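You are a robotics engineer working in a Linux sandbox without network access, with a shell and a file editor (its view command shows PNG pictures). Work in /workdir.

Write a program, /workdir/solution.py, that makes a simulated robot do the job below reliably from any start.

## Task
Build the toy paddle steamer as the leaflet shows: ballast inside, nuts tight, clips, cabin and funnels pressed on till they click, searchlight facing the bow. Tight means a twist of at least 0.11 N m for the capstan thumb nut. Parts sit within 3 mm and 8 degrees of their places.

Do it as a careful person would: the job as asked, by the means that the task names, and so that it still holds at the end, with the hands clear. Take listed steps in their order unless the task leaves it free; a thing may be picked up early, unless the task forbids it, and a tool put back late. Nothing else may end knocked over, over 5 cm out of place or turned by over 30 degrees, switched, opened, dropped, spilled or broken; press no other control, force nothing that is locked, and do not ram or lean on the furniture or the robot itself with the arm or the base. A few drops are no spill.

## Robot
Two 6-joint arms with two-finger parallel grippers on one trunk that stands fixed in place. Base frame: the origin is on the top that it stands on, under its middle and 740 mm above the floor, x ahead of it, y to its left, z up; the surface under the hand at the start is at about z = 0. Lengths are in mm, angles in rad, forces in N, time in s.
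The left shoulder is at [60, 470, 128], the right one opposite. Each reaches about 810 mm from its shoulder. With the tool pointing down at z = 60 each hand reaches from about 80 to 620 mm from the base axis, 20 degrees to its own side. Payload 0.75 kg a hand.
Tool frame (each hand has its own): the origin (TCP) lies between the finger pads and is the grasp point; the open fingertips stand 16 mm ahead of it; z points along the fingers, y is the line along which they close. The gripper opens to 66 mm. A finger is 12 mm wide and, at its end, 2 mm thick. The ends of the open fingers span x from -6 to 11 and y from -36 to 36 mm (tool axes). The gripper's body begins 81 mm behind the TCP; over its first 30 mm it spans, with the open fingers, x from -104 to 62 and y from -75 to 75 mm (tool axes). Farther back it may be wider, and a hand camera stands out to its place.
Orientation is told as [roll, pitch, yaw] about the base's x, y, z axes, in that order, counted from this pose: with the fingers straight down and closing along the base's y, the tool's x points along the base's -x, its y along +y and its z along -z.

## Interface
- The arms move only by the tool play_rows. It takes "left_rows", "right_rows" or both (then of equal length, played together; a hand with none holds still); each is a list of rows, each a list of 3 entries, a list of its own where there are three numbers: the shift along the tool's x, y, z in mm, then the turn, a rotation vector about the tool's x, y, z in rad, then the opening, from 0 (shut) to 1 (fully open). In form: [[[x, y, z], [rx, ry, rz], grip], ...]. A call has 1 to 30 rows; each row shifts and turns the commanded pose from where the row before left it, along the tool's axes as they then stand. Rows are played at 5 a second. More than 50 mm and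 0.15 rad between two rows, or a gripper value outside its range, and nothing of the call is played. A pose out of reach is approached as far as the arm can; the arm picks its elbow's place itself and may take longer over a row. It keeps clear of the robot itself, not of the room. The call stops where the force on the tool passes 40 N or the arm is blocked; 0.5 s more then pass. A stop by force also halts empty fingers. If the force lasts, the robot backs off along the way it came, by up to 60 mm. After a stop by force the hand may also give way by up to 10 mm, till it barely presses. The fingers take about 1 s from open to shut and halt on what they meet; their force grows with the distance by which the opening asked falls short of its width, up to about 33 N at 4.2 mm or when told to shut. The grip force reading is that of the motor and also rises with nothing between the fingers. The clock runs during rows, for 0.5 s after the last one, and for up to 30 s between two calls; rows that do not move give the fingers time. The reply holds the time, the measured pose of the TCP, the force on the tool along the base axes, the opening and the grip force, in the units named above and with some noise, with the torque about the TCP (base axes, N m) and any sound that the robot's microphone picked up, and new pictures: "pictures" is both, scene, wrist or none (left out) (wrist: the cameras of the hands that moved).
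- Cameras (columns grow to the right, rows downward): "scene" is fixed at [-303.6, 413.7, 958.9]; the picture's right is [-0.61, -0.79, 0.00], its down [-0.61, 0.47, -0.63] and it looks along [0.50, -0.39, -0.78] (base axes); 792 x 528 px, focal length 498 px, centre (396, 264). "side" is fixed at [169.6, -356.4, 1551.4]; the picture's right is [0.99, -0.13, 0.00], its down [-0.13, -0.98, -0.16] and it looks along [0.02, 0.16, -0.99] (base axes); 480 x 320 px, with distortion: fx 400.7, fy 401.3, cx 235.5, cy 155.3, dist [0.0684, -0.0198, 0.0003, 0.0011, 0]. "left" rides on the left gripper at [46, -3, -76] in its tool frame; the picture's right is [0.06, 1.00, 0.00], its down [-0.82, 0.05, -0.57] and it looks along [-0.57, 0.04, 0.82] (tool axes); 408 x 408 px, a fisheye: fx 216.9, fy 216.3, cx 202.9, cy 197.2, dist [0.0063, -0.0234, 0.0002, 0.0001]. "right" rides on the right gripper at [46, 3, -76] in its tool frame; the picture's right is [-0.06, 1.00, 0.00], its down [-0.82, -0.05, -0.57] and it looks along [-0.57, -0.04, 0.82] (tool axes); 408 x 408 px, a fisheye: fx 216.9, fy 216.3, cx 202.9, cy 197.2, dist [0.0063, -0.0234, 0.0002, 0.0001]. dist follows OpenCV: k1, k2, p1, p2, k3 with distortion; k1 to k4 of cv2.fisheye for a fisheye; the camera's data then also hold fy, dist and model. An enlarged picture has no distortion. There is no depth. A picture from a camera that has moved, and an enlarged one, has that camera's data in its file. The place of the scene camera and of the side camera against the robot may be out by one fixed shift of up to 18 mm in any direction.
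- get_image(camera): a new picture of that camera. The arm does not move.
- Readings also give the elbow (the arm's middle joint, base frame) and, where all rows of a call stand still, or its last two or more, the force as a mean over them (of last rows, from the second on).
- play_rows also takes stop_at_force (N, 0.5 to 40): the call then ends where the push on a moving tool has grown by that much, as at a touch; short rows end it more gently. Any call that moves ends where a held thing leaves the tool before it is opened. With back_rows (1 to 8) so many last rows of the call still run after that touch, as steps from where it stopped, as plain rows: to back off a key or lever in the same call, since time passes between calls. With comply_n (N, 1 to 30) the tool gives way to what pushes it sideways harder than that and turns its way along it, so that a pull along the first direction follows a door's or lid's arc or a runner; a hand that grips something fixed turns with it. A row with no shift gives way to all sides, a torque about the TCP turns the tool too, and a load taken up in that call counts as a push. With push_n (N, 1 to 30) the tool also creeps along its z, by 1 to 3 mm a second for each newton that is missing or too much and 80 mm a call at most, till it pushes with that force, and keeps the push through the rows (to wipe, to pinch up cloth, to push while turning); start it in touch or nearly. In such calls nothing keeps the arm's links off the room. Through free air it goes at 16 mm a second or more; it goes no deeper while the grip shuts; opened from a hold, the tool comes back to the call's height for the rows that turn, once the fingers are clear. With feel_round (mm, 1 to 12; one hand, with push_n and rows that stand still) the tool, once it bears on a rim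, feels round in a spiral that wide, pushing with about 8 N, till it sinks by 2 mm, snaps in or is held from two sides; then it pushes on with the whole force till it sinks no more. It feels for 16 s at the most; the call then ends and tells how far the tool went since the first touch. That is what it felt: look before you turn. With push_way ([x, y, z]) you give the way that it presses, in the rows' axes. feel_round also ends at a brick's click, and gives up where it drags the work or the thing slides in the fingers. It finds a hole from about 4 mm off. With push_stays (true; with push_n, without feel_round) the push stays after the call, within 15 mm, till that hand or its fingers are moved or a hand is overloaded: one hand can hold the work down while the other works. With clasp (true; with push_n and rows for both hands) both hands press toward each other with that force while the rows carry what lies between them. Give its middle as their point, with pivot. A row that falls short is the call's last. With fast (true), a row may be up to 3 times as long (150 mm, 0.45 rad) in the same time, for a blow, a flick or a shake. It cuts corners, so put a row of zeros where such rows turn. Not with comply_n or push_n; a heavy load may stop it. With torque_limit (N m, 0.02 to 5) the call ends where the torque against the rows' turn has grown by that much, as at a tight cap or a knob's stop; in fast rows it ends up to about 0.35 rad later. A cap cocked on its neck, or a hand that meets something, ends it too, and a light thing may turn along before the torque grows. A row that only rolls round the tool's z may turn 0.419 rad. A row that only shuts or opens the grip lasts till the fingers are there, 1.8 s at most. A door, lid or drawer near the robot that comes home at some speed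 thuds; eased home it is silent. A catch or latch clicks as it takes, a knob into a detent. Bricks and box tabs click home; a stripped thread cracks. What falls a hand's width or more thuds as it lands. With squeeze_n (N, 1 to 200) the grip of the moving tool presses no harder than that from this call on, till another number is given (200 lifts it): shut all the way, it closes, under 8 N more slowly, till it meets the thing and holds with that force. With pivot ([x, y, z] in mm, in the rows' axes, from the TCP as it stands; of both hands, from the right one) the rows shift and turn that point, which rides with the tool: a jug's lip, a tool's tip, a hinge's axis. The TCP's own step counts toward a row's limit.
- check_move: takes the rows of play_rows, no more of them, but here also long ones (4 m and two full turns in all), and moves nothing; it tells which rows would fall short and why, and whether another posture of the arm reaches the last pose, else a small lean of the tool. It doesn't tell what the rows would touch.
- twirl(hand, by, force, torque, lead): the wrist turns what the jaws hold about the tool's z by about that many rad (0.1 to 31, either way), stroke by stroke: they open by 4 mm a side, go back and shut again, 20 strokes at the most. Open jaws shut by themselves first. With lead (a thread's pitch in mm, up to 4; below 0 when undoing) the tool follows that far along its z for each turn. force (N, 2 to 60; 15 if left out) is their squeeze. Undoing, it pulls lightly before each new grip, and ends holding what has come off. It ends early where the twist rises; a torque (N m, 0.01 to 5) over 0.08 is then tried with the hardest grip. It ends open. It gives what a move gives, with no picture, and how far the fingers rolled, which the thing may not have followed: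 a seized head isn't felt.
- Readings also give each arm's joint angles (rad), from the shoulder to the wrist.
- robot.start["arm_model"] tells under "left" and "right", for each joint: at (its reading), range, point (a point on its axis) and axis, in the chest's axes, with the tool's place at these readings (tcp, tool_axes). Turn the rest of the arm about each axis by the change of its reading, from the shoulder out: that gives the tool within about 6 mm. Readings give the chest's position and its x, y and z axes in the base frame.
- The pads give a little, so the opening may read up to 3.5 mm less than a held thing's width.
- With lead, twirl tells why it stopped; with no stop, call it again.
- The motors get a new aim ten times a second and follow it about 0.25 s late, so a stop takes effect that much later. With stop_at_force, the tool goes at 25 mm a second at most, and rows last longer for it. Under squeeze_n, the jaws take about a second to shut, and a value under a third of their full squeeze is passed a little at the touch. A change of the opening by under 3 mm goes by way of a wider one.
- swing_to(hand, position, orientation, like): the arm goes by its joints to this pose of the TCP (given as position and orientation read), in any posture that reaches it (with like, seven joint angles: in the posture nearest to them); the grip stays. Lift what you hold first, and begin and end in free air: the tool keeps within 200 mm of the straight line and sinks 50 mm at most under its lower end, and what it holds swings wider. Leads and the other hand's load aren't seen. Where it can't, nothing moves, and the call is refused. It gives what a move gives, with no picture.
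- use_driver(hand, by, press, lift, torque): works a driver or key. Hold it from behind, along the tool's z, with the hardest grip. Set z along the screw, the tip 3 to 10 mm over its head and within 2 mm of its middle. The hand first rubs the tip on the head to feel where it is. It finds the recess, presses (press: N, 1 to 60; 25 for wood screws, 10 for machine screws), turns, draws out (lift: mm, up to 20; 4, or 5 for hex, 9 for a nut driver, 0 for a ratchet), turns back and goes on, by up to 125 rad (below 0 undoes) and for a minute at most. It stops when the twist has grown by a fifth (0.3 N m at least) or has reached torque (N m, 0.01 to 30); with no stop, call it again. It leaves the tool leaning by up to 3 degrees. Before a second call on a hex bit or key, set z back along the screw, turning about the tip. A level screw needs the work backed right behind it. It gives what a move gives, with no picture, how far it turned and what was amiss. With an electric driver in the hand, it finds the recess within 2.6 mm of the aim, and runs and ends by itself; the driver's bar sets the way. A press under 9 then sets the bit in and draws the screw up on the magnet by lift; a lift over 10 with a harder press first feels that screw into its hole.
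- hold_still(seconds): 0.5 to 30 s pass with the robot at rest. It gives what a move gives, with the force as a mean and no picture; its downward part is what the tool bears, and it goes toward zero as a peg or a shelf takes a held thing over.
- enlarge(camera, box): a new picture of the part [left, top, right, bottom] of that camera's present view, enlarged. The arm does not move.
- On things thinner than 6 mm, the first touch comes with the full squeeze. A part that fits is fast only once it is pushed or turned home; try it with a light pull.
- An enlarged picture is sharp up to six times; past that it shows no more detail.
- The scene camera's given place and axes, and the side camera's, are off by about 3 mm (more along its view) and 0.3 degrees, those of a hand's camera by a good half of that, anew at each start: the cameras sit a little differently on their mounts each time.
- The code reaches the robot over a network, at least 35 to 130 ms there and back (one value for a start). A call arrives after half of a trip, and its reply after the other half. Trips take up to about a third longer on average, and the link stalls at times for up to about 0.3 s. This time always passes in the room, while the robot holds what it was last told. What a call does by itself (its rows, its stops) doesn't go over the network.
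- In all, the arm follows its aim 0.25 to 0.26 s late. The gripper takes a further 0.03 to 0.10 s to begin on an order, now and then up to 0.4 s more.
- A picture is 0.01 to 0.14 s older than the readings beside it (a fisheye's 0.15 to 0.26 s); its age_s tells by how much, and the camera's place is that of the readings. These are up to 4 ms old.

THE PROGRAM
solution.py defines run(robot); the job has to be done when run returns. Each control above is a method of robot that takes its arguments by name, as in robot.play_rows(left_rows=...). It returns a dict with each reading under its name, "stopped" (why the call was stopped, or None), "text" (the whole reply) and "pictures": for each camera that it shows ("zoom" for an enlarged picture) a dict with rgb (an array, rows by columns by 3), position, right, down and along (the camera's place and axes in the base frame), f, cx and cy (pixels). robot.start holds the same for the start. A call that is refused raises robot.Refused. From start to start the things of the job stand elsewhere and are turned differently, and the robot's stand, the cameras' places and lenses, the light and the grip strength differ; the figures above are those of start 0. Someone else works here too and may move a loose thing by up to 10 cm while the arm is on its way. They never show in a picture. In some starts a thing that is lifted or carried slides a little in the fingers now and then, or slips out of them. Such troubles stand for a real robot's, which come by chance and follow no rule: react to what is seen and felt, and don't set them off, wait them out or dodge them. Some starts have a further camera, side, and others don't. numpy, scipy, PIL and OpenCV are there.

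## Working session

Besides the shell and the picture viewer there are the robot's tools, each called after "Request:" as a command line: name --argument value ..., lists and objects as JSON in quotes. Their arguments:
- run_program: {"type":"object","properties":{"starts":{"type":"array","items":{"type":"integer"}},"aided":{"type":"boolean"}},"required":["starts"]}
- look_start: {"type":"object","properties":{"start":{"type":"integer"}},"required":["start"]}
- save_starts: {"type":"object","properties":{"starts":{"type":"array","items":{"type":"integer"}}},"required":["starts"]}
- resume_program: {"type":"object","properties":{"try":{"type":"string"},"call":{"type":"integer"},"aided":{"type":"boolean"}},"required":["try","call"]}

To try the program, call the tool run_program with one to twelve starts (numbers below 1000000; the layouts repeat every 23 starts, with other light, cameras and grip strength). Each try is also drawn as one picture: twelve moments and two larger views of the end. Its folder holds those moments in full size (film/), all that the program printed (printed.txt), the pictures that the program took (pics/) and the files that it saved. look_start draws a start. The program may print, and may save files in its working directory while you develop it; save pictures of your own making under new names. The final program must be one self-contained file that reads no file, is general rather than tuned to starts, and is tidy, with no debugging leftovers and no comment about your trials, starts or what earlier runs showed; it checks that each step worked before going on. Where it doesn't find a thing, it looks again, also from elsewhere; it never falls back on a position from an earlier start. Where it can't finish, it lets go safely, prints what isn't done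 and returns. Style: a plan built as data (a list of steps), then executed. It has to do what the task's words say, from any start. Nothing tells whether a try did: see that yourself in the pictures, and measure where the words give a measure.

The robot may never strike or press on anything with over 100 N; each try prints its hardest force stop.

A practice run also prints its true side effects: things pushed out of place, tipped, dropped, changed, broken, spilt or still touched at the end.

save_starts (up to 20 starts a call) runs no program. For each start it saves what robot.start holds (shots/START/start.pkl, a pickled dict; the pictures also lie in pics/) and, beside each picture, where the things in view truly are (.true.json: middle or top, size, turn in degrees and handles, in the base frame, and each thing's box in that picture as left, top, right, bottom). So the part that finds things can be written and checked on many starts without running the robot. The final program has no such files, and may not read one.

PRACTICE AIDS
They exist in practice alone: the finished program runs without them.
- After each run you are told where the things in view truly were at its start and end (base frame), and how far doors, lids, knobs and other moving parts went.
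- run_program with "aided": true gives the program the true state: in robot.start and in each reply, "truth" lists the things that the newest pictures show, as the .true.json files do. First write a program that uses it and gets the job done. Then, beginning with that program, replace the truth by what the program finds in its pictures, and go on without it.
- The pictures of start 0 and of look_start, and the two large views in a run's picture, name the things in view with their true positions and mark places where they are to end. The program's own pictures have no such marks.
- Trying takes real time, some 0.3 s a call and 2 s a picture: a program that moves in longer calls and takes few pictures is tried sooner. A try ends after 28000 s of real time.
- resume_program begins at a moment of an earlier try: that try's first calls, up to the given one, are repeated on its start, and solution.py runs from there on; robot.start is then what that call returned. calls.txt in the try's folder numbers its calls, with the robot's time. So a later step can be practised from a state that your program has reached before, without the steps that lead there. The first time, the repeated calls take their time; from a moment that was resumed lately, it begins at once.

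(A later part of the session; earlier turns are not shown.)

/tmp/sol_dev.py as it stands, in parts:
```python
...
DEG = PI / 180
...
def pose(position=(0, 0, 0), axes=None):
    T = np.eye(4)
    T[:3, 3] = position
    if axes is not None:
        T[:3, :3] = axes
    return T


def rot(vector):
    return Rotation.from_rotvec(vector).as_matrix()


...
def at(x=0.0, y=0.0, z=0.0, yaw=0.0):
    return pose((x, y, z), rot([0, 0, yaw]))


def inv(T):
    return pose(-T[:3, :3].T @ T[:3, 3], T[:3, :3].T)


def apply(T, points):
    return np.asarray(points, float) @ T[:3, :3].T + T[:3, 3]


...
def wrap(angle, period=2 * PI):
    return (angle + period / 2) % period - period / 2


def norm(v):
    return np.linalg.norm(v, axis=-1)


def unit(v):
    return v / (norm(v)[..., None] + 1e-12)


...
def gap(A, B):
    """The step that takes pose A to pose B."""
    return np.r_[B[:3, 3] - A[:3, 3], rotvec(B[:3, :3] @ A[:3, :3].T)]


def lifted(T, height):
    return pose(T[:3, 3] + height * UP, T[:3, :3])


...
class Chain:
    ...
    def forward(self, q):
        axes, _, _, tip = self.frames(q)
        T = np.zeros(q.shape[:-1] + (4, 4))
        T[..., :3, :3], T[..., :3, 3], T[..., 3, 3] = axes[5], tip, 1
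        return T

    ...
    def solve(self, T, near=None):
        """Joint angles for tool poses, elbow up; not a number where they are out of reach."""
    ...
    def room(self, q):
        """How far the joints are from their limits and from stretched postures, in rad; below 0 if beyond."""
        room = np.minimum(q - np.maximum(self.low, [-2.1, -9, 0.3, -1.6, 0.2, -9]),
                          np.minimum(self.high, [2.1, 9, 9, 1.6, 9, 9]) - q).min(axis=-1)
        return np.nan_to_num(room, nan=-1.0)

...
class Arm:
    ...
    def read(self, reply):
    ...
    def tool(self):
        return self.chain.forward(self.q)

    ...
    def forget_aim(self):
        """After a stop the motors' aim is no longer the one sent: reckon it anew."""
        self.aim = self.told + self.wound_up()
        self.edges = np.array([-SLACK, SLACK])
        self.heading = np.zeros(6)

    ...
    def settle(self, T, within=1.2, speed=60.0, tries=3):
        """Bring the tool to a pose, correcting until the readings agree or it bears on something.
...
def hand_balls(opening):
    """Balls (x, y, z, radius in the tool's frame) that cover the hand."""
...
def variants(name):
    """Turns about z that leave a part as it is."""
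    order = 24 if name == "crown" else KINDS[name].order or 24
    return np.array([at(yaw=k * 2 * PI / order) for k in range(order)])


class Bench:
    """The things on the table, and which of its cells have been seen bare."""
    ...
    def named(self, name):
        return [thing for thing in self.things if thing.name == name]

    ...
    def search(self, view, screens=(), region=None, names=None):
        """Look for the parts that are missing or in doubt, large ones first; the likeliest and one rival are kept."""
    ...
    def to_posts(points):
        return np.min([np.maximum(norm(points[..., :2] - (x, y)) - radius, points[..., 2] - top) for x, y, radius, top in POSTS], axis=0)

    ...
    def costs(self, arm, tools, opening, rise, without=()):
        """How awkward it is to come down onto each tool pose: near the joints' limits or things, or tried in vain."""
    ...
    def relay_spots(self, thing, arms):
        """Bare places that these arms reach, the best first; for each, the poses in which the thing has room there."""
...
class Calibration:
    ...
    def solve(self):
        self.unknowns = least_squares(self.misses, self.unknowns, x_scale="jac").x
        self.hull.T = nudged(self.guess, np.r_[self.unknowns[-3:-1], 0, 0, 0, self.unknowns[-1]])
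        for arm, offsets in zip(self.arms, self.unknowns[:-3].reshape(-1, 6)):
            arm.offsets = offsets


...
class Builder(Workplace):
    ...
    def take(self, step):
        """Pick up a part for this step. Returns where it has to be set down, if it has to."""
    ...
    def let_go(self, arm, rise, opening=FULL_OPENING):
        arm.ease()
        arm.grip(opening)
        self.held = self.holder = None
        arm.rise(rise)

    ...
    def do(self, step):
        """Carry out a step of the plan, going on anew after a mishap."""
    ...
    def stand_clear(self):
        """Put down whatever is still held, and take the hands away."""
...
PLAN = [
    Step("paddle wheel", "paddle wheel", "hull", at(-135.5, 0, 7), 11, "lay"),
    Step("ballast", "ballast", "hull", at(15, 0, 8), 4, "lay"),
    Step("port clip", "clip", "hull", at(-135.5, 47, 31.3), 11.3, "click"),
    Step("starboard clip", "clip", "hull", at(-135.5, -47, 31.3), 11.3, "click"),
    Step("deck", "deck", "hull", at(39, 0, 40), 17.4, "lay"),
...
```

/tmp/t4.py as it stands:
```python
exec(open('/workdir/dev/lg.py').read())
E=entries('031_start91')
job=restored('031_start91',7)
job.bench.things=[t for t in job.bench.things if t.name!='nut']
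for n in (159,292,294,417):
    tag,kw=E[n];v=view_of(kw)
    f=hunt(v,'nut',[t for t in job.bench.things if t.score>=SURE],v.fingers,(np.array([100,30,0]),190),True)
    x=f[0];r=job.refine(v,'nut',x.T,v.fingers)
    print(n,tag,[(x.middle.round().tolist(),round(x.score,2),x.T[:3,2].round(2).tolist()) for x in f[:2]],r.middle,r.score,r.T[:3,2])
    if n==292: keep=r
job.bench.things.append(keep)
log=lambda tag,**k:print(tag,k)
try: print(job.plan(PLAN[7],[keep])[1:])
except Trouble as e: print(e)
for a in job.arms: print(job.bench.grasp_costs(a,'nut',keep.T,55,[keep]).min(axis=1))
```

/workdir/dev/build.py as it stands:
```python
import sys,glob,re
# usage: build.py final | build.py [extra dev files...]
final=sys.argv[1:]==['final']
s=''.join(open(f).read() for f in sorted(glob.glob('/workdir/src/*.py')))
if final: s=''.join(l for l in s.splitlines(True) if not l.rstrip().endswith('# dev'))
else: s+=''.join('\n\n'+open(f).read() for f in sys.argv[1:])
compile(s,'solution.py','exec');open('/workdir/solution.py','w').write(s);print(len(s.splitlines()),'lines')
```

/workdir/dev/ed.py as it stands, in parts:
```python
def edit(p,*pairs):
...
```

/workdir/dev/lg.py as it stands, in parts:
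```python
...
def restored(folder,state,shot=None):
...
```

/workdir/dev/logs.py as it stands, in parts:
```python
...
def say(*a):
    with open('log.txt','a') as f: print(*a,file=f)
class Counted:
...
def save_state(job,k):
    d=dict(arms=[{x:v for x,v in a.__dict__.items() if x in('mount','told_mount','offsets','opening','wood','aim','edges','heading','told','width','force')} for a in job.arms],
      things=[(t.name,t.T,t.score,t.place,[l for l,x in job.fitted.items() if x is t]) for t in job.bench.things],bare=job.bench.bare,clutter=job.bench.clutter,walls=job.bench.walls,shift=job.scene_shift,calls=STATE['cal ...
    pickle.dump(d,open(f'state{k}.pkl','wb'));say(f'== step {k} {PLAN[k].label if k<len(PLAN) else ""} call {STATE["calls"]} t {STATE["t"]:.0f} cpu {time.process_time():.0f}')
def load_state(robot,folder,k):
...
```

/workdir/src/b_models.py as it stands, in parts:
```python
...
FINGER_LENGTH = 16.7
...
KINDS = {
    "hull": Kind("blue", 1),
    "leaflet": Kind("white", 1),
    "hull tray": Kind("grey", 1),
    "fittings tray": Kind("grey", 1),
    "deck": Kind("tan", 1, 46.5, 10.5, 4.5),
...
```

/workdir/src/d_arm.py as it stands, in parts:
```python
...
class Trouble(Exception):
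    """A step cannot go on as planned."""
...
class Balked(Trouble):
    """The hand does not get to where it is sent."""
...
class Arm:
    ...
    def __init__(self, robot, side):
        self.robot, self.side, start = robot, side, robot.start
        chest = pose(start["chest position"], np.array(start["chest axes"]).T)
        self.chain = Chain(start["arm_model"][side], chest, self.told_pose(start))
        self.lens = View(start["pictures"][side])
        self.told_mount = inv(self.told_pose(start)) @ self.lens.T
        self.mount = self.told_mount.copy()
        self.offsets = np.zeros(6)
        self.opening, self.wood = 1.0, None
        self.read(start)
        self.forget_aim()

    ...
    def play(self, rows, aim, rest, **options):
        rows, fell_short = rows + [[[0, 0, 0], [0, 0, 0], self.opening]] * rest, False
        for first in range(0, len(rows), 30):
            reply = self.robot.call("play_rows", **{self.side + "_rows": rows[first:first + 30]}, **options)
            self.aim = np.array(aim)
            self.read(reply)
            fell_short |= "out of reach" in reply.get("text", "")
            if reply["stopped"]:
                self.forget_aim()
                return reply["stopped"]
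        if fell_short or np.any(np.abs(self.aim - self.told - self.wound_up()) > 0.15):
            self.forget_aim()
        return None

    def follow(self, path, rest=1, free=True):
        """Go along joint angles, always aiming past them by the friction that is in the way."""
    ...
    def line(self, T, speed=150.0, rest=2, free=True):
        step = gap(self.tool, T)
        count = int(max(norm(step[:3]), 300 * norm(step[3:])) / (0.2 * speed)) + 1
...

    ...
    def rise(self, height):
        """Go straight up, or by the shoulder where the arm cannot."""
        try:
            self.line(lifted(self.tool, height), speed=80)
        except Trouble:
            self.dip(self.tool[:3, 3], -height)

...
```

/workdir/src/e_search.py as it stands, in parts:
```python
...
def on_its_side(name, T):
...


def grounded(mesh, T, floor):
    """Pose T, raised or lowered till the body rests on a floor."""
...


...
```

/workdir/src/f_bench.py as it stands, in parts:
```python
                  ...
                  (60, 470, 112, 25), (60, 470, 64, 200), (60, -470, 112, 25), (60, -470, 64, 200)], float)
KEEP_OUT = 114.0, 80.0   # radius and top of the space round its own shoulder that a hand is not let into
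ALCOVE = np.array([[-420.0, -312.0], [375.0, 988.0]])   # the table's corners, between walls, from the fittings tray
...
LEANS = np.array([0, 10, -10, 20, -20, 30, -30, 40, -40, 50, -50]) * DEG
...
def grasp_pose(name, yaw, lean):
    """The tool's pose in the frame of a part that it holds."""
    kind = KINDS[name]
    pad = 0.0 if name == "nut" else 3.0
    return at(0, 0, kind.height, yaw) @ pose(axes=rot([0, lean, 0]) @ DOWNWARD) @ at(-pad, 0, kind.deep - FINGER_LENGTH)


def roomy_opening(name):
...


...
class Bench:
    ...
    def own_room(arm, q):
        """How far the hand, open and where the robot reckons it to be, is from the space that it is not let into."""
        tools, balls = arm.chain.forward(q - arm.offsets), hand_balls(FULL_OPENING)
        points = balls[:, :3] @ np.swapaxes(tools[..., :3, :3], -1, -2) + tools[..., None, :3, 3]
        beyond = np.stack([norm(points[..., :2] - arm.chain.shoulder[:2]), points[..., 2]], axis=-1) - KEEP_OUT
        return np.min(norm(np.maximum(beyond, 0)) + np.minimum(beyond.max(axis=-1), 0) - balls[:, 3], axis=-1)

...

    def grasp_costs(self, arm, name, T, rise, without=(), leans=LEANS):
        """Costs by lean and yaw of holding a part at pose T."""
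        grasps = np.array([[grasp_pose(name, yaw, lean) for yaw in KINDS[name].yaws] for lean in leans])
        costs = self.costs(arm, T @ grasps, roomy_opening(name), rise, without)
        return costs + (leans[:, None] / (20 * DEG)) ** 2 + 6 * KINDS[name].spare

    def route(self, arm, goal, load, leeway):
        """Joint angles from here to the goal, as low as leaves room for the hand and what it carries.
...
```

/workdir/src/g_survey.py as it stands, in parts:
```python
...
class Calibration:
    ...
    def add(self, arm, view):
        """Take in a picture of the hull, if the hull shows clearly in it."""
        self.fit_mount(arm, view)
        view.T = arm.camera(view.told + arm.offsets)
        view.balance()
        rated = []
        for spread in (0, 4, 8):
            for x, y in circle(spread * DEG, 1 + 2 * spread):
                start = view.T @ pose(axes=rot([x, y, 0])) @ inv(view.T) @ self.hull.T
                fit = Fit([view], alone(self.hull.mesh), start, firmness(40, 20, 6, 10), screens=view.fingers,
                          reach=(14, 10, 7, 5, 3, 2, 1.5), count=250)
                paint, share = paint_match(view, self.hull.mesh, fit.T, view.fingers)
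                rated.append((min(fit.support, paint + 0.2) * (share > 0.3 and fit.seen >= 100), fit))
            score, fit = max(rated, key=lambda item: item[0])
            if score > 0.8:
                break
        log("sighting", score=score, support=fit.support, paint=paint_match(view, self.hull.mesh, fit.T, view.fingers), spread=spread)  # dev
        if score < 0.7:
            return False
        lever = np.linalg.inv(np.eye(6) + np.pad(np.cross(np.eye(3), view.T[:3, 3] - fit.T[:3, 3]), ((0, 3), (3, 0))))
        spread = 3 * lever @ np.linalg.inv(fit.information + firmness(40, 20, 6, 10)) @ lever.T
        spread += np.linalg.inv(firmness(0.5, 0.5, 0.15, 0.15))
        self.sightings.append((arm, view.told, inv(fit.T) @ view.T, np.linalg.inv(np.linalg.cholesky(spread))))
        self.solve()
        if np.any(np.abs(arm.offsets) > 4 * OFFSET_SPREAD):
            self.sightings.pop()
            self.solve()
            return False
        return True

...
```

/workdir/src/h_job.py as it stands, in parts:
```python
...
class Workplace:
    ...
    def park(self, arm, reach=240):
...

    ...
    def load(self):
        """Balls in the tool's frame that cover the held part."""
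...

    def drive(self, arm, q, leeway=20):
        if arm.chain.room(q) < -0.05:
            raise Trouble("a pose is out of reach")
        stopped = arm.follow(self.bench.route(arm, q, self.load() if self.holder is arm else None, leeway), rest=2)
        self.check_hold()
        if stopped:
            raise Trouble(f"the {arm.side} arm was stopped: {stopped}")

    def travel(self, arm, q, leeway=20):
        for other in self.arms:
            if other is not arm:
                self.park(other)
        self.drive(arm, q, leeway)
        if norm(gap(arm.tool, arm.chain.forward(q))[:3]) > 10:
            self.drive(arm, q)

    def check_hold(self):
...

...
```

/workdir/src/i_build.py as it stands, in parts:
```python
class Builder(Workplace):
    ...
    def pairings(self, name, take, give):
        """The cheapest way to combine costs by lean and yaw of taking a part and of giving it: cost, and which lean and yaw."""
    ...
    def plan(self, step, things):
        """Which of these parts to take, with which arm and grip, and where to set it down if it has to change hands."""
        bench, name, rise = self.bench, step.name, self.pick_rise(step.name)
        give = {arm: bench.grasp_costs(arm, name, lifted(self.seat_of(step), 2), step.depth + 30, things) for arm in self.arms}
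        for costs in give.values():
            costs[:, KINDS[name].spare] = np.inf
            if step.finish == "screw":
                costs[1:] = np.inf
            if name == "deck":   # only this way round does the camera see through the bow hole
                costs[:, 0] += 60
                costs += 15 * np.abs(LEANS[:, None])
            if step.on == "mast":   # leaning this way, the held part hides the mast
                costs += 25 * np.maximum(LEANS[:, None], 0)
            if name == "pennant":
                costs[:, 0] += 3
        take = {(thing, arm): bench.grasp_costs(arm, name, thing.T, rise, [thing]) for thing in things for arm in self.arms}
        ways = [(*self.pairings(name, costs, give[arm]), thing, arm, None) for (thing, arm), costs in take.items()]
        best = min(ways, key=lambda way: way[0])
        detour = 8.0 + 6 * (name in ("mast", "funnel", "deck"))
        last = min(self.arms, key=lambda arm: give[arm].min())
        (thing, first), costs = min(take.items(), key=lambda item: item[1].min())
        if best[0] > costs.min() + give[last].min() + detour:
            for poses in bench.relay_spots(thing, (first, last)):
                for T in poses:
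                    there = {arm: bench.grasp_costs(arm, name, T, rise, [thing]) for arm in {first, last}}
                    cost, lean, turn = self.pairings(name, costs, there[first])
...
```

```bash
cd /workdir && cat > /tmp/t5.py <<'E'
exec(open('/workdir/dev/lg.py').read())
import re
job=restored('031_start91',7);arm=job.arms[0]
out=pickle.load(open('/workdir/runs/036_start91/probe.pkl','rb'))
balls=hand_balls(66);R=[]
for path,t in out:
    m=re.search(r"\(row (\d+): the arm would meet the robot's body; short by ([\d.]+)",t)
    if m and int(m[1])>5:
        k=int(m[1])-1;T=path[k].copy();d=unit(path[k-1][:3,3]-T[:3,3]);T[:3,3]+=d*float(m[2])
        P=apply(T,balls[:,:3]);room=Bench.to_posts(P)-balls[:,3];i=np.argmin(room)
        R.append((room[i],*P[i],norm(P[i,:2])-balls[i,3],*balls[i],*T[:3,3]))
R=np.array(sorted(R,key=lambda r:r[3]));print(len(R),len(out));print(R.round(0).astype(int)[::2])
T=arm.chain.forward(np.array([-1.96,0.47,1.96,1.07,0.74,0.68])-arm.offsets);P=apply(T,balls[:,:3]);room=Bench.to_posts(P)-balls[:,3];i=np.argmin(room);print(T,room[i],P[i],balls[i])
E
python3 /tmp/t5.py
```

```text
126 150
[[   5   54  -18   13   57   -2   33   17    0   56   17   25]
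 [   8  -10   59   37   60    9   33   17    0   25   64   50]
 [   1   52    4   43   53    9   34   17    0   83  -19   50]
 [   2   48   31   46   54   -5   54  -23    3   66   83   25]
 [  -1   15   38   68   41   -2  -33   17    0   49   32   80]
 [  -1   27   39   80   41   28  -61  -55    6   88   66   25]
 [  -5   29   33   80   37   28  -61  -55    6   81   74   25]
 [ -34   21   -1   80    7   54   48  -89   14   94   59   15]
 [ -24   32    6   80   18   54  -48  -89   14   89   81   15]
 [ -19  -11   36   83   23   54  -67  -89   14  102   75   50]
 [   1  -10   48   86   43   28   61  -55    6   11  105   25]
 [  -4   25   34   88   38   -6   57  -38    4   47   87   50]
 [  -4   23   35   88   38  -22  -39  -38    4   68   34   50]
 [ -13   32    6   88   29   25  -57  -38    4   87   35   50]
 [  -2   -6   43   93   40  -22   57  -38    4  -31   95   50]
 [  -9   11   35   95   33  -22  -57  -38    4   29  103   80]
 [  -7   23   43   96   35   -7   67  -89   14   81   92   15]
 [ -14  -37   20   96   28   34  -67  -89   14   -3  121   50]
 [ -23   32   19   99   15   52    0  -84   22   73   51   15]
 [ -13   22   37   99   29  -27  -67  -89   14  -14  116   25]
 [  -7   17   46  103   35   14   67  -89   14   78   79   15]
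 [ -10   41   -4  104   27   34  -67  -89   14   64   67   15]
 [  -9  -12   45  104   33   -7   67  -89   14  -36  108   15]
 [ -10   41   15  104   29   34   48  -89   14   96   -4   15]
 [  -8   31   37  104   34   14  -67  -89   14   75   89   15]
 [ -20  -13   18  104    8   54   67  -89   14   22   97   15]
 [  -5   46   22  104   37   14   67  -89   14   48  101   25]
 [  -7   32   26  109   26  -94  -18  -97   16  147   70   50]
 [  -4  -24   48  112   37  -94    0  -97   16   -2  139   15]
 [   0  -16   46  114   35   -7   67  -89   14    6  110   25]
 [  -9   10   15  114    4   54  -67  -89   14   70   77   25]
 [ -24   -6   11  115   -2   54  -67  -89   14   91   53   50]
 [   0   38   52  122   42   52    0  -84   22   57   57   25]
 [ -10   -7   29  138   14  -94  -18  -97   16   -2   87   15]
 [ -14    5   14  139    1   54  -48  -89   14    3   86   50]
 [ -11  -15   27  139   17  -27  -67  -89   14  -16  100   50]
 [ -11    1   22  139    8   34   67  -89   14   30   91   50]
 [ -22   -1   11  147   -5  -50  -18  -97   16    5   64   50]
 [  -2   20   14  148    8  -94  -18  -97   16   35   70   25]
 [  -6  -11   32  161   20   -7   67  -89   14   46   83   80]
 [ -28  -13    9  169    2   54  -67  -89   14   66   43   80]
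 [ -35  -16   -3  169    2   54   29  -89   14    6   55   80]
 [ -23    0   -2  171  -12  -27   48  -89   14   89   20  120]
 [ -11   -6   25  175   12   34   67  -89   14   26   84   80]
 [ -30   -6   -1  177  -10  -50  -18  -97   16   24   43   80]
 [ -18   -1   17  177    1  -50  -18  -97   16   -8   69   80]
 [ -12    8   11  182    0   54  -67  -89   14    2   81   80]
 [ -33  -13  -13  204   -4   52    0  -84   22   33   11  120]
 [ -34   -4    4  204  -16   52    0  -84   22   48    9  120]
 [ -18   -8   19  209    6   14   67  -89   14   19   82  120]
 [ -15   -7   21  209    8   -7   67  -89   14   23   82  120]
 [ -30  -20    6  209    7   54  -29  -89   14   29   42  120]
 [ -18   -2   15  215    1   34   67  -89   14   40   67  120]
 [ -15  -13   25  217   12  -94   18  -97   16   34  109  120]
 [ -27   -4   -2  223   -9   54  -67  -89   14   36   54  120]
 [ -17   27   31  238   -4    0    0 -200   45   95   30   50]
 [ -32  -10   -2  286   -4   -7   48  -89   14   42   13  200]
 [ -33  -15   -5  289    2   14  -48  -89   14    4   41  200]
 [   6    5   39  289   25  -27   67  -89   14  -18  107  200]
 [ -36  -13    1  289   -1   34  -29  -89   14   12   37  200]
 [ -22    0    9  297   -7  -50  -18  -97   16    4   62  200]
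 [ -44  -12   29  303  -18    0    0 -135   50   62  -15  200]
 [ -44    9    7  308  -33    0    0 -200   45   60   53  120]]
[[ 0.82 -0.36  0.45 28.73]
 [-0.16 -0.9  -0.41 73.85]
 [ 0.55  0.26 -0.79 15.41]
 [ 0.    0.    0.    1.  ]] -17.04015230507854 [-1.97 36.82 29.96] [-11.  48. -10.   2.]
```

```bash
cd /workdir && python3 - <<'E'
import sys
sys.path.insert(0,'/workdir/dev'); from ed import edit
edit('src/d_arm.py',
('''        self.opening, self.wood = 1.0, None
''','''        self.opening, self.wood, self.hemmed_in = 1.0, None, False
'''),
('''        rows, fell_short = rows + [[[0, 0, 0], [0, 0, 0], self.opening]] * rest, False
''','''        rows = rows + [[[0, 0, 0], [0, 0, 0], self.opening]] * rest
'''),
('''            fell_short |= "out of reach" in reply.get("text", "")
            if reply["stopped"]:
''','''            self.hemmed_in = "would meet the robot" in reply.get("text", "")
            if reply["stopped"] or "out of reach" in reply.get("text", ""):
'''),
('''        if fell_short or np.any(''','''        if np.any('''),
('''        """Go straight up, or by the shoulder where the arm cannot."""
        try:
            self.line(lifted(self.tool, height), speed=80)
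''','''        """Go straight up; slantwise where the robot's own body is in the way, by the shoulder where the arm cannot."""
        goal = lifted(self.tool, height)
        away = min(goal[:3, 3] * [1, 1, 0], (goal[:3, 3] - self.chain.shoulder) * [1, 1, 0], key=norm)
        try:
            self.line(goal, speed=80)
            if self.hemmed_in:
                self.line(pose(15 * unit(away)) @ lifted(self.tool, 5), speed=80)
                self.line(pose(25 * unit(away)) @ goal, speed=80)
'''))
edit('src/h_job.py',
('''        stopped = arm.follow(self.bench.route(arm, q, self.load() if self.holder is arm else None, leeway), rest=2)
        self.check_hold()
        if stopped:
            raise Trouble(f"the {arm.side} arm was stopped: {stopped}")
''','''        for near_enough in (10, 20, 30):
            stopped = arm.follow(self.bench.route(arm, q, self.load() if self.holder is arm else None, leeway), rest=2)
            self.check_hold()
            if stopped:
                raise Trouble(f"the {arm.side} arm was stopped: {stopped}")
            if norm(gap(arm.tool, arm.chain.forward(q))[:3]) < near_enough:
                return
        raise Balked(f"the {arm.side} arm does not get to where it is sent")
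'''),
('''        if norm(gap(arm.tool, arm.chain.forward(q))[:3]) > 10:
            self.drive(arm, q)
''',''))
edit('src/f_bench.py',
('''KEEP_OUT = 114.0, 80.0   # radius and top of the space round its own shoulder that a hand is not let into''',
'''KEEP_OUT = (114.0, 80.0), (55.0, 42.0)   # radius and top of the spaces barred to a hand: round its shoulder, round the pole'''),
('''from the space that it is not let into."""''','''from the spaces barred to it."""'''),
('''        beyond = np.stack([norm(points[..., :2] - arm.chain.shoulder[:2]), points[..., 2]], axis=-1) - KEEP_OUT
        return np.min(norm(np.maximum(beyond, 0)) + np.minimum(beyond.max(axis=-1), 0) - balls[:, 3], axis=-1)''',
'''        beyond = np.array([np.stack([norm(points[..., :2] - axis), points[..., 2]], axis=-1) - size
                           for axis, size in zip((arm.chain.shoulder[:2], 0), KEEP_OUT)])
        return np.min(norm(np.maximum(beyond, 0)) + np.minimum(beyond.max(axis=-1), 0) - balls[:, 3], axis=(0, -1))'''))
E
grep -h "out of reach" runs/0{2[2-9],3[0-4]}_start*/log.txt | sed 's/.*(row [0-9]*: //; s/; short.*//' | sort | uniq -c;  python3 /tmp/t4.py | cut -c1-200 | tail -12
```

```text
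      1 joint 6 at its end (1 is at the shoulder)
    146 the arm would meet the robot's body
294 inspect [([36.0, 68.0, 11.0], 0.66, [-0.86, 0.48, 0.16]), ([9.0, -48.0, 12.0], 0.28, [0.86, -0.47, 0.19])] [36.39 67.91 11.68] 0.7102543150546987 [-0.86  0.48  0.16]
417 locate [([36.0, 67.0, 10.0], 0.85, [-0.87, 0.46, 0.2]), ([29.0, 45.0, 18.0], 0.07, [0.3, 0.91, 0.28])] [36.06 66.81 10.61] 0.8858777064980374 [-0.87  0.46  0.2 ]
plan {'name': 'nut', 'cost': np.float64(90.07352956273871), 'lean': np.float64(-50.0), 'yaw': np.float64(29.999999999999996), 'side': 'left', 'at': array([47.94, 60.8 ,  7.63]), 'relay': array([80., 8
(<__main__.Arm object at 0x7f891f268590>, array([[-0.56, -0.5 ,  0.66, -6.44],
       [-0.32,  0.87,  0.38, -3.72],
       [-0.77,  0.  , -0.64, 26.24],
       [ 0.  ,  0.  ,  0.  ,  1.  ]]), 24, array([[ 1.,  0.,  0., 80.],
       [ 0.,  1.,  0., 80.],
       [ 0.,  0.,  1.,  0.],
       [ 0.,  0.,  0.,  1.]]))
[   inf    inf    inf    inf    inf 198.29 104.61 148.7   86.4  129.67  75.66]
[    inf     inf     inf     inf     inf 1240.37  939.29 1446.51 1358.1  1099.45 1400.03]
```

```bash
cd /workdir && cat > /tmp/tail.py <<'E'
@guarded
def run(robot):
    job=load_state(Counted(robot),'/workdir/runs/031_start91',7)
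    for a in job.arms: a.read(robot.start);a.forget_aim();a.opening=1.0
    nut=min(job.bench.named('nut'),key=lambda t:abs(t.T[0,3]-420));nut.T=at(100.2,31.85,0)
    for k in (7,8):
        save_state(job,k);job.do(PLAN[k])
    job.stand_clear()
E
python3 dev/build.py dev/logs.py /tmp/tail.py; grep "== step 1[0-7]" runs/031_start95/log.txt; grep -c "" runs/031_start95/calls.txt; tail -1 runs/031_start95/log.txt;  grep "== step 2[01]" runs/031_start95/log.txt; grep -c "" runs/031_start91/calls.txt; grep "^32[5-7] " runs/031_start91/calls.txt
```

```text
2644 lines
== step 10 port funnel call 701 t 1061 cpu 49
== step 11 starboard funnel call 734 t 1110 cpu 52
== step 12 wheelhouse call 764 t 1153 cpu 53
== step 13 port crown call 815 t 1225 cpu 55
== step 14 starboard crown call 871 t 1303 cpu 58
== step 15 roof call 924 t 1386 cpu 59
== step 16 mast call 976 t 1473 cpu 62
== step 17 searchlight call 1004 t 1513 cpu 63
1103
== step 21  call 1100 t 1655 cpu 67
== step 20  call 1096 t 1649 cpu 67
== step 21  call 1100 t 1655 cpu 67
1191
325 525.4 s play_rows
326 530.0 s play_rows
327 530.1 s enlarge
```

Request:
resume_program --try "031_start91" --call 326

```text
start 91: the program ran to its end; ended at 1011 s after 327 calls; force stops 0; side effects: none; picture: runs/037_start91/film.png
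truly, at the start (base frame, mm): toy boat hull middle [326.0, -38.0, 29.0], turned -90.0 degrees; ballast weight middle [310.0, 317.0, 12.0], turned -2.0 degrees; paddle wheel middle [167.0, 299.0, 29.0], turned -117.0 degrees; boat deck middle [440.0, 313.0, 15.0], turned -90.0 degrees; life ring middle [250.0, -267.0, 15.0], turned -90.0 degrees; life ring middle [250.0, -331.0, 15.0], turned -90.0 degrees; wheelhouse middle [521.0, -586.0, 14.0], turned 131.0 degrees; wheelhouse roof middle [314.0, -564.0, 11.0], turned 133.0 degrees; searchlight middle [92.0, -345.0, 16.0], turned -105.0 degrees; funnel crown middle [156.0, -12.0, 7.0], turned 148.0 degrees; funnel crown middle [216.0, 12.0, 7.0], turned 97.0 degrees; mast middle [390.0, -459.0, 56.0], turned -90.0 degrees; lookout basket middle [452.0, -550.0, 7.0], turned 166.0 degrees; pennant middle [566.0, -416.0, 9.0], turned -124.0 degrees; bearing clip middle [219.0, 136.0, 8.0], turned 81.0 degrees; bearing clip middle [196.0, -125.0, 8.0], turned -163.0 degrees
truly, at the end (base frame, mm): toy boat hull middle [324.0, -37.0, 29.0], turned -90.0 degrees; paddle wheel middle [323.0, 98.0, 36.0], turned -90.0 degrees; boat deck middle [324.0, -75.0, 51.0], turned -90.0 degrees; life ring middle [359.0, 34.0, 48.0], turned 134.0 degrees; life ring middle [289.0, 33.0, 48.0], turned -29.0 degrees; wheelhouse middle [521.0, -586.0, 14.0], turned 131.0 degrees; wheelhouse roof middle [314.0, -564.0, 11.0], turned 133.0 degrees; searchlight middle [92.0, -345.0, 16.0], turned -105.0 degrees; funnel crown middle [156.0, -12.0, 7.0], turned 148.0 degrees; funnel crown middle [216.0, 12.0, 7.0], turned 97.0 degrees; mast middle [390.0, -459.0, 56.0], turned -90.0 degrees; lookout basket middle [452.0, -550.0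, 7.0], turned 166.0 degrees; pennant middle [566.0, -416.0, 9.0], turned -124.0 degrees; bearing clip middle [370.0, 99.0, 40.0], turned 92.0 degrees; bearing clip middle [276.0, 98.0, 40.0], turned -88.0 degrees; capstan thumb nut middle [324.0, 31.0, 57.0], turned -2.0 degrees
FAILED Trouble('the bow nut cannot be brought to its place (no grip on the nut has room)') (2527, 'do')
cpu 48 mem 205
```

```bash
cd /workdir && sed -n '/== step 8/,$p' runs/037_start91/log.txt | grep -v " stroke \| boat \| nut name" | cut -c1-220 | head -40
```

```text
== step 8 bow nut call 491 t 792 cpu 6
#51 t808 c524 inspect side=left point=[35.61,67.29,0.0]
#52 t810 c526 inspect side=left point=[165.07,65.03,0.0]
#53 t820 c529 inspect side=right point=[345.83,-50.54,0.0]
#54 t823 c531 inspect side=right point=[390.19,-260.75,0.0]
#55 t827 c533 inspect side=right point=[510.77,-436.09,0.0]
#56 t831 c535 inspect side=right point=[316.74,-501.21,0.0]
#57 t836 c537 inspect side=right point=[179.88,-278.29,0.0]
#58 t839 c539 inspect side=right point=[48.32,-143.82,0.0]
#59 t847 c542 inspect side=left point=[45.72,220.51,0.0]
#60 t850 c544 inspect side=left point=[260.0,285.0,0.0]
#61 t853 c546 inspect side=left point=[461.18,355.45,0.0]
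#62 t859 c548 inspect side=left point=[597.13,482.66,0.0]
#63 t863 c550 inspect side=left point=[335.15,499.95,0.0]
#64 t867 c552 inspect side=left point=[417.16,150.81,0.0]
#65 t871 c554 inspect side=left point=[619.99,293.25,0.0]
#66 t882 c558 inspect side=right point=[488.15,-30.81,0.0]
#67 t886 c560 inspect side=right point=[603.73,-289.16,0.0]
#68 t890 c562 inspect side=right point=[621.02,-553.53,0.0]
#69 t902 c565 inspect side=right point=[446.35,-591.67,0.0]
#70 t906 c567 inspect side=right point=[179.33,-586.68,0.0]
#71 t913 c570 inspect side=right point=[-6.56,-305.31,0.0]
#72 t917 c572 inspect side=right point=[212.53,-117.01,0.0]
#73 t925 c575 inspect side=left point=[-7.63,86.38,0.0]
#74 t925 c575 plan name=nut cost=87.61 lean=-50.0 yaw=30.0 side=left at=[48.16,60.99,7.89] relay=[200.0,-60.0,0.0]
#75 t939 c578 locate name=nut score=0.81 moved=[0.12,-0.89,-0.07,0.01,0.02,0.0]
#76 t947 c583 close name=nut score=0.82 moved=[-0.29,0.4,0.7,-0.0,-0.0,0.0]
   TEXT left hand out of reach, approached as far as the arm can: row 2 (row 2: the arm would meet the robot's body; short by 8.0 mm and 0.017 rad) play_rows 585
#77 t950 c585 trouble what=Balked('the hand does not get to the nut')
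   TEXT left hand out of reach, approached as far as the arm can: row 2 (row 2: the arm would meet the robot's body; short by 3.0 mm and 0.0 rad) play_rows 586
   TEXT left hand out of reach, approached as far as the arm can: row 1 (row 1: the arm would meet the robot's body; short by 10.0 mm and 0.017 rad) play_rows 587
#78 t954 c589 plan name=nut cost=118.63 lean=-40.0 yaw=30.0 side=left at=[47.98,60.51,8.53] relay=[200.0,-60.0,0.0]
#79 t958 c591 locate name=nut score=0.82 moved=[-0.03,-0.34,-0.28,0.01,0.02,-0.0]
#80 t964 c595 close name=nut score=0.83 moved=[0.16,0.38,0.05,-0.0,-0.0,-0.0]
   TEXT left hand out of reach, approached as far as the arm can: row 1 (row 1: the arm would meet the robot's body; short by 4.0 mm and 0.0 rad) play_rows 597
   TEXT left hand out of reach, approached as far as the arm can: row 1 (row 1: the arm would meet the robot's body; short by 5.0 mm and 0.017 rad) play_rows 598
   TEXT left hand out of reach, approached as far as the arm can: row 1 (row 1: the arm would meet the robot's body; short by 3.0 mm and 0.017 rad) play_rows 599
   TEXT left hand out of reach, approached as far as the arm can: row 1 (row 1: the arm would meet the robot's body; short by 5.0 mm and 0.017 rad) play_rows 601
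#81 t970 c601 trouble what=Balked('the hand does not get to the nut')
   TEXT left hand out of reach, approached as far as the arm can: row 1 (row 1: the arm would meet the robot's body; short by 9.0 mm and 0.017 rad) play_rows 602
```

```bash
cd /workdir && cat > /tmp/topple.py <<'E'
def topple(job,step,yaw,tilt=40):
    job.take(step);arm,thing=job.holder,job.held
    thing.T=arm.tool@job.in_hand
    best=None
    for poses in job.bench.relay_spots(thing,[arm]):
        for y in np.arange(0,360,30):
            for V in variants(thing.name)[::2]:
                spot=poses[0];T=grounded(thing.mesh,pose(spot[:3,3])@at(yaw=y*DEG)@pose(axes=rot([0,tilt*DEG,0]))@V,spot[2,3]+1)
                c=job.bench.costs(arm,(T@inv(job.in_hand))[None],40,40)[0]+10*abs(wrap((y-yaw)*DEG))+50*abs((T@inv(job.in_hand))[2,1])
                if best is None or c<best[0]: best=c,T,spot,y
        if best[0]<12: break
    c,T,spot,y=best;say('topple',thing.name,c,spot[:3,3],y)
    job.travel(arm,arm.chain.solve(lifted(T,40)@inv(job.in_hand)));arm.settle(T@inv(job.in_hand),within=1.5)
    thing.T=spot;job.bench.things.append(thing);job.let_go(arm,80)
    job.park(arm)
@guarded
def run(robot):
    job=load_state(Counted(robot),'/workdir/runs/031_start95',K)
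    for a in job.arms: a.read(robot.start);a.forget_aim();a.opening=1.0
    for k,yaw in TODO:
        if yaw is not None: topple(job,PLAN[k],yaw,50)
        save_state(job,k);job.do(PLAN[k])
    job.stand_clear()
E
(echo "K,TODO=16,[(16,0),(17,90),(18,None),(19,None)]"; cat /tmp/topple.py) > /tmp/tail.py; python3 dev/build.py dev/logs.py /tmp/tail.py
```

```text
2660 lines
```

Request:
resume_program --try "031_start95" --call 976

```text
start 95: the program ran to its end; ended at 1667 s after 129 calls; force stops 0; side effects: cabin tray is still touched; picture: runs/038_start95/film.png
truly, at the start (base frame, mm): toy boat hull middle [340.0, 12.0, 29.0], turned -90.0 degrees; ballast weight middle [461.0, 160.0, 8.0], turned 114.0 degrees; paddle wheel middle [303.0, 464.0, 33.0], turned -28.0 degrees; boat deck middle [424.0, 384.0, 15.0], turned -87.0 degrees; life ring middle [250.0, -217.0, 15.0], turned -90.0 degrees; life ring middle [250.0, -281.0, 15.0], turned -90.0 degrees; wheelhouse middle [434.0, -392.0, 18.0], turned 75.0 degrees; wheelhouse roof middle [659.0, -301.0, 11.0], turned -70.0 degrees; searchlight middle [76.0, -301.0, 16.0], turned -171.0 degrees; funnel crown middle [172.0, 28.0, 7.0], turned -159.0 degrees; funnel crown middle [186.0, -331.0, 7.0], turned 48.0 degrees; mast middle [390.0, -409.0, 56.0], turned -90.0 degrees; lookout basket middle [134.0, -247.0, 7.0], turned -45.0 degrees; pennant middle [493.0, -414.0, 13.0], turned 115.0 degrees; bearing clip middle [328.0, 219.0, 8.0], turned 179.0 degrees; bearing clip middle [217.0, 418.0, 12.0], turned -141.0 degrees
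truly, at the end (base frame, mm): toy boat hull middle [339.0, 22.0, 29.0], turned -88.0 degrees; ballast weight middle [339.0, 7.0, 16.0], turned 92.0 degrees; paddle wheel middle [333.0, 157.0, 36.0], turned -88.0 degrees; boat deck middle [340.0, -17.0, 51.0], turned -87.0 degrees; life ring middle [301.0, 90.0, 48.0], turned 114.0 degrees; life ring middle [370.0, 94.0, 48.0], turned 92.0 degrees; wheelhouse middle [338.0, 40.0, 92.0], turned 2.0 degrees; wheelhouse roof middle [337.0, 40.0, 111.0], turned 92.0 degrees; searchlight middle [76.0, -301.0, 16.0], turned -171.0 degrees; funnel crown middle [358.0, -23.0, 151.0], turned 39.0 degrees; funnel crown middle [324.0, -25.0, 151.0], turned -170.0 degrees; mast middle [465.0, -374.0, 13.0], turned -133.0 degrees; lookout basket middle [134.0, -247.0, 7.0], turned -45.0 degrees; pennant middle [494.0, -414.0, 13.0], turned 115.0 degrees; bearing clip middle [380.0, 159.0, 40.0], turned -86.0 degrees; bearing clip middle [286.0, 155.0, 40.0], turned -87.0 degrees
FAILED Trouble('the mast cannot be brought to its place (the hand does not get to the mast)') (2527, 'do')
cpu 8 mem 192
```

```bash
cd /workdir && grep -v " stroke \| boat \| nut name" runs/038_start95/log.txt | cut -c1-200 | head -60
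```

```text
#0 t0 c976 plan name=mast cost=0.0 lean=0.0 yaw=0.0 side=right at=[392.71,-409.99,3.73] relay=None
#1 t1480 c979 locate name=mast score=0.89 moved=[-3.51,0.79,0.55,0.0,-0.0,0.0]
#2 t1485 c982 close name=mast score=0.93 moved=[0.81,0.13,-0.19,0.0,-0.0,-0.01]
#3 t1488 c984 grip name=mast width=10.2 miss=[-0.21,-0.4,-0.45,-0.01,-0.0,-0.01] shift=[-0.2,-0.0,-0.41,-0.0,-0.0,0.01]
topple mast 5.697664563639274 [ 420. -350.    4.] 330
== step 16 mast call 991 t 1504 cpu 2
#4 t1504 c991 plan name=mast cost=0.0 lean=0.0 yaw=15.0 side=right at=[420.0,-350.0,4.0] relay=None
#5 t1507 c993 locate name=mast score=0.44 moved=[0.73,-3.38,7.77,0.13,-0.02,0.0]
#6 t1507 c993 trouble what=Missing('the mast is not where it was')
#7 t1509 c995 inspect side=right point=[420.0,-350.0,0.0]
#8 t1515 c1011 inspect side=right point=[420.0,-350.0,0.0]
#9 t1515 c1011 plan name=mast cost=24.54 lean=-50.0 yaw=15.0 side=right at=[416.67,-350.64,10.31] relay=None
#10 t1519 c1013 locate name=mast score=0.65 moved=[-0.13,1.9,0.13,-0.02,-0.03,-0.0]
#11 t1524 c1016 close name=mast score=0.78 moved=[0.68,-0.18,0.72,-0.01,-0.01,-0.0]
#12 t1526 c1018 trouble what=Balked('the hand does not get to the mast')
#13 t1529 c1020 plan name=mast cost=22.32 lean=-50.0 yaw=345.0 side=right at=[417.22,-348.92,11.16] relay=None
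#14 t1532 c1022 locate name=mast score=0.79 moved=[-0.53,-0.77,-0.88,-0.0,-0.0,0.0]
#15 t1538 c1026 close name=mast score=0.81 moved=[0.39,-0.03,0.76,-0.0,-0.0,0.0]
#16 t1542 c1029 trouble what=Balked('the hand does not get to the mast')
#17 t1545 c1031 plan name=mast cost=37.56 lean=40.0 yaw=195.0 side=right at=[417.08,-349.73,11.04] relay=None
#18 t1552 c1033 locate name=mast score=0.77 moved=[2.67,1.5,-0.38,0.0,0.0,-0.01]
#19 t1560 c1038 close name=mast score=0.78 moved=[0.2,-0.17,1.15,-0.0,-0.01,-0.0]
#20 t1562 c1040 trouble what=Balked('the hand does not get to the mast')
#21 t1565 c1042 plan name=mast cost=33.41 lean=40.0 yaw=165.0 side=right at=[419.95,-348.4,11.8] relay=None
#22 t1569 c1044 locate name=mast score=0.81 moved=[-1.86,-0.03,-1.69,0.02,0.04,0.01]
#23 t1577 c1049 close name=mast score=0.6 moved=[4.42,-2.39,3.69,-0.01,-0.01,-0.0]
#24 t1581 c1052 trouble what=Balked('the hand does not get to the mast')
#25 t1584 c1054 plan name=mast cost=58.23 lean=40.0 yaw=195.0 side=right at=[422.52,-350.83,13.81] relay=None
#26 t1586 c1056 locate name=mast score=0.76 moved=[-3.32,3.1,-2.74,0.0,0.0,-0.0]
#27 t1593 c1060 close name=mast score=0.82 moved=[0.02,-0.49,1.05,-0.01,-0.02,-0.0]
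#28 t1597 c1063 trouble what=Balked('the hand does not get to the mast')
#29 t1600 c1065 plan name=mast cost=62.88 lean=-50.0 yaw=345.0 side=right at=[419.22,-348.22,12.12] relay=None
#30 t1608 c1068 locate name=mast score=0.84 moved=[-1.5,-0.88,-2.34,-0.0,-0.0,0.01]
#31 t1613 c1071 close name=mast score=0.86 moved=[0.51,-0.38,1.27,0.0,0.0,0.0]
#32 t1618 c1074 trouble what=Balked('the hand does not get to the mast')
#33 t1620 c1076 plan name=mast cost=80.76 lean=-40.0 yaw=15.0 side=right at=[418.24,-349.48,11.05] relay=None
#34 t1623 c1078 locate name=mast score=0.79 moved=[-0.08,1.37,-0.64,-0.0,-0.0,-0.0]
#35 t1629 c1082 close name=mast score=0.72 moved=[0.44,0.12,0.85,-0.0,-0.0,-0.0]
#36 t1634 c1085 trouble what=Balked('the hand does not get to the mast')
#37 t1636 c1087 plan name=mast cost=76.67 lean=-50.0 yaw=45.0 side=right at=[418.59,-347.99,11.26] relay=None
#38 t1639 c1089 locate name=mast score=0.83 moved=[-0.5,1.02,-1.72,0.0,0.0,-0.0]
#39 t1647 c1094 close name=mast score=0.39 moved=[3.18,3.17,0.44,-0.0,-0.0,-0.01]
#40 t1649 c1095 trouble what=Missing('the mast is not where it was')
#41 t1652 c1097 inspect side=right point=[462.73,-373.33,0.0]
#42 t1652 c1097 plan name=mast cost=100.49 lean=50.0 yaw=165.0 side=right at=[420.59,-344.81,9.61] relay=None
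#43 t1658 c1099 locate name=mast score=0.75 moved=[1.31,0.66,1.09,-0.0,-0.01,-0.01]
#44 t1664 c1103 close name=mast score=0.68 moved=[2.55,-1.0,2.99,-0.01,-0.02,-0.0]
Traceback (most recent call last):
  File "solution.py", line 2628, in run
    try: f(robot)
         ~^^^^^^^
  File "solution.py", line 2659, in run
    save_state(job,k);job.do(PLAN[k])
                      ~~~~~~^^^^^^^^^
  File "solution.py", line 2527, in do
    raise Trouble(f"the {step.label} cannot be brought to its place ({trouble})")
<run_path>.Trouble: the mast cannot be brought to its place (the hand does not get to the mast)
```

```bash
cd /workdir && python3 - <<'E'
import sys
sys.path.insert(0,'/workdir/dev'); from ed import edit
edit('src/f_bench.py',
('''    """The tool's pose in the frame of a part that it holds."""
    kind = KINDS[name]
    pad = 0.0 if name == "nut" else 3.0
''','''    """The tool's pose in the frame of a part that it holds; at a steep slant, short of the floor that it may lie on."""
    kind = KINDS[name]
    pad = 0.0 if name == "nut" else 3.0
    deep = min(kind.deep, kind.width / 2 - 3) if kind.falls and abs(lean) > 35 * DEG else kind.deep
'''),
('''at(-pad, 0, kind.deep - FINGER_LENGTH)''','''at(-pad, 0, deep - FINGER_LENGTH)'''),
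('''    def grasp_costs(self, arm, name, T, rise, without=(), leans=LEANS):
        """Costs by lean and yaw of holding a part at pose T."""
        grasps = np.array([[grasp_pose(name, yaw, lean) for yaw in KINDS[name].yaws] for lean in leans])
        costs = self.costs(arm, T @ grasps, roomy_opening(name), rise, without)
        return costs + (leans[:, None] / (20 * DEG)) ** 2 + 6 * KINDS[name].spare
''','''    def grasp_costs(self, arm, name, T, rise, without=()):
        """Costs by lean and yaw of holding a part at pose T; the jaws had best close on the level."""
        tools = T @ np.array([[grasp_pose(name, yaw, lean) for yaw in KINDS[name].yaws] for lean in LEANS])
        costs = self.costs(arm, tools, roomy_opening(name), rise, without)
        return costs + (LEANS[:, None] / (20 * DEG)) ** 2 + (tools[..., 2, 1] / 0.1) ** 2 + 6 * KINDS[name].spare
'''))
edit('src/i_build.py',
('''and where to set it down if it has to change hands."""''','''and where to set it down to change hands or stand it up."""'''),
('''        ways = [(*self.pairings(name, costs, give[arm]), thing, arm, None) for (thing, arm), costs in take.items()]
''','''        ways = [(*self.pairings(name, costs + 100 * on_its_side(name, thing.T), give[arm]), thing, arm, None)
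                for (thing, arm), costs in take.items()]
'''))
E
grep -n "grasp_costs" src/*.py | cut -c1-140; python3 dev/build.py dev/logs.py /tmp/tail.py
```

```text
src/f_bench.py:183:    def grasp_costs(self, arm, name, T, rise, without=()):
src/i_build.py:33:        give = {arm: bench.grasp_costs(arm, name, lifted(self.seat_of(step), 2), step.depth + 30, things) for arm in self.
src/i_build.py:45:        take = {(thing, arm): bench.grasp_costs(arm, name, thing.T, rise, [thing]) for thing in things for arm in self.arm
src/i_build.py:55:                    there = {arm: bench.grasp_costs(arm, name, T, rise, [thing]) for arm in {first, last}}
2662 lines
```

Request:
resume_program --try "031_start95" --call 976

```text
start 95: the program ran to its end; ended at 1783 s after 199 calls; force stops 0; side effects: none; picture: runs/039_start95/film.png
truly, at the start (base frame, mm): toy boat hull middle [340.0, 12.0, 29.0], turned -90.0 degrees; ballast weight middle [461.0, 160.0, 8.0], turned 114.0 degrees; paddle wheel middle [303.0, 464.0, 33.0], turned -28.0 degrees; boat deck middle [424.0, 384.0, 15.0], turned -87.0 degrees; life ring middle [250.0, -217.0, 15.0], turned -90.0 degrees; life ring middle [250.0, -281.0, 15.0], turned -90.0 degrees; wheelhouse middle [434.0, -392.0, 18.0], turned 75.0 degrees; wheelhouse roof middle [659.0, -301.0, 11.0], turned -70.0 degrees; searchlight middle [76.0, -301.0, 16.0], turned -171.0 degrees; funnel crown middle [172.0, 28.0, 7.0], turned -159.0 degrees; funnel crown middle [186.0, -331.0, 7.0], turned 48.0 degrees; mast middle [390.0, -409.0, 56.0], turned -90.0 degrees; lookout basket middle [134.0, -247.0, 7.0], turned -45.0 degrees; pennant middle [493.0, -414.0, 13.0], turned 115.0 degrees; bearing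 clip middle [328.0, 219.0, 8.0], turned 179.0 degrees; bearing clip middle [217.0, 418.0, 12.0], turned -141.0 degrees
truly, at the end (base frame, mm): toy boat hull middle [339.0, 21.0, 29.0], turned -87.0 degrees; paddle wheel middle [333.0, 156.0, 36.0], turned -88.0 degrees; boat deck middle [341.0, -18.0, 51.0], turned -87.0 degrees; life ring middle [301.0, 89.0, 48.0], turned 114.0 degrees; life ring middle [370.0, 93.0, 48.0], turned 93.0 degrees; wheelhouse middle [338.0, 39.0, 92.0], turned 3.0 degrees; wheelhouse roof middle [337.0, 40.0, 111.0], turned 93.0 degrees; searchlight middle [337.0, 39.0, 127.0], turned -88.0 degrees; funnel crown middle [358.0, -24.0, 151.0], turned 39.0 degrees; funnel crown middle [324.0, -26.0, 151.0], turned -170.0 degrees; mast middle [346.0, -124.0, 96.0], turned -87.0 degrees; lookout basket middle [347.0, -125.0, 101.0], turned -110.0 degrees; pennant middle [346.0, -112.0, 134.0], turned -88.0 degrees; bearing clip middle [380.0, 158.0, 40.0], turned -86.0 degrees; bearing clip middle [286.0, 154.0, 40.0], turned -87.0 degrees; capstan thumb nut middle [343.0, -77.0, 57.0], turned -27.0 degrees
cpu 11 mem 193
```

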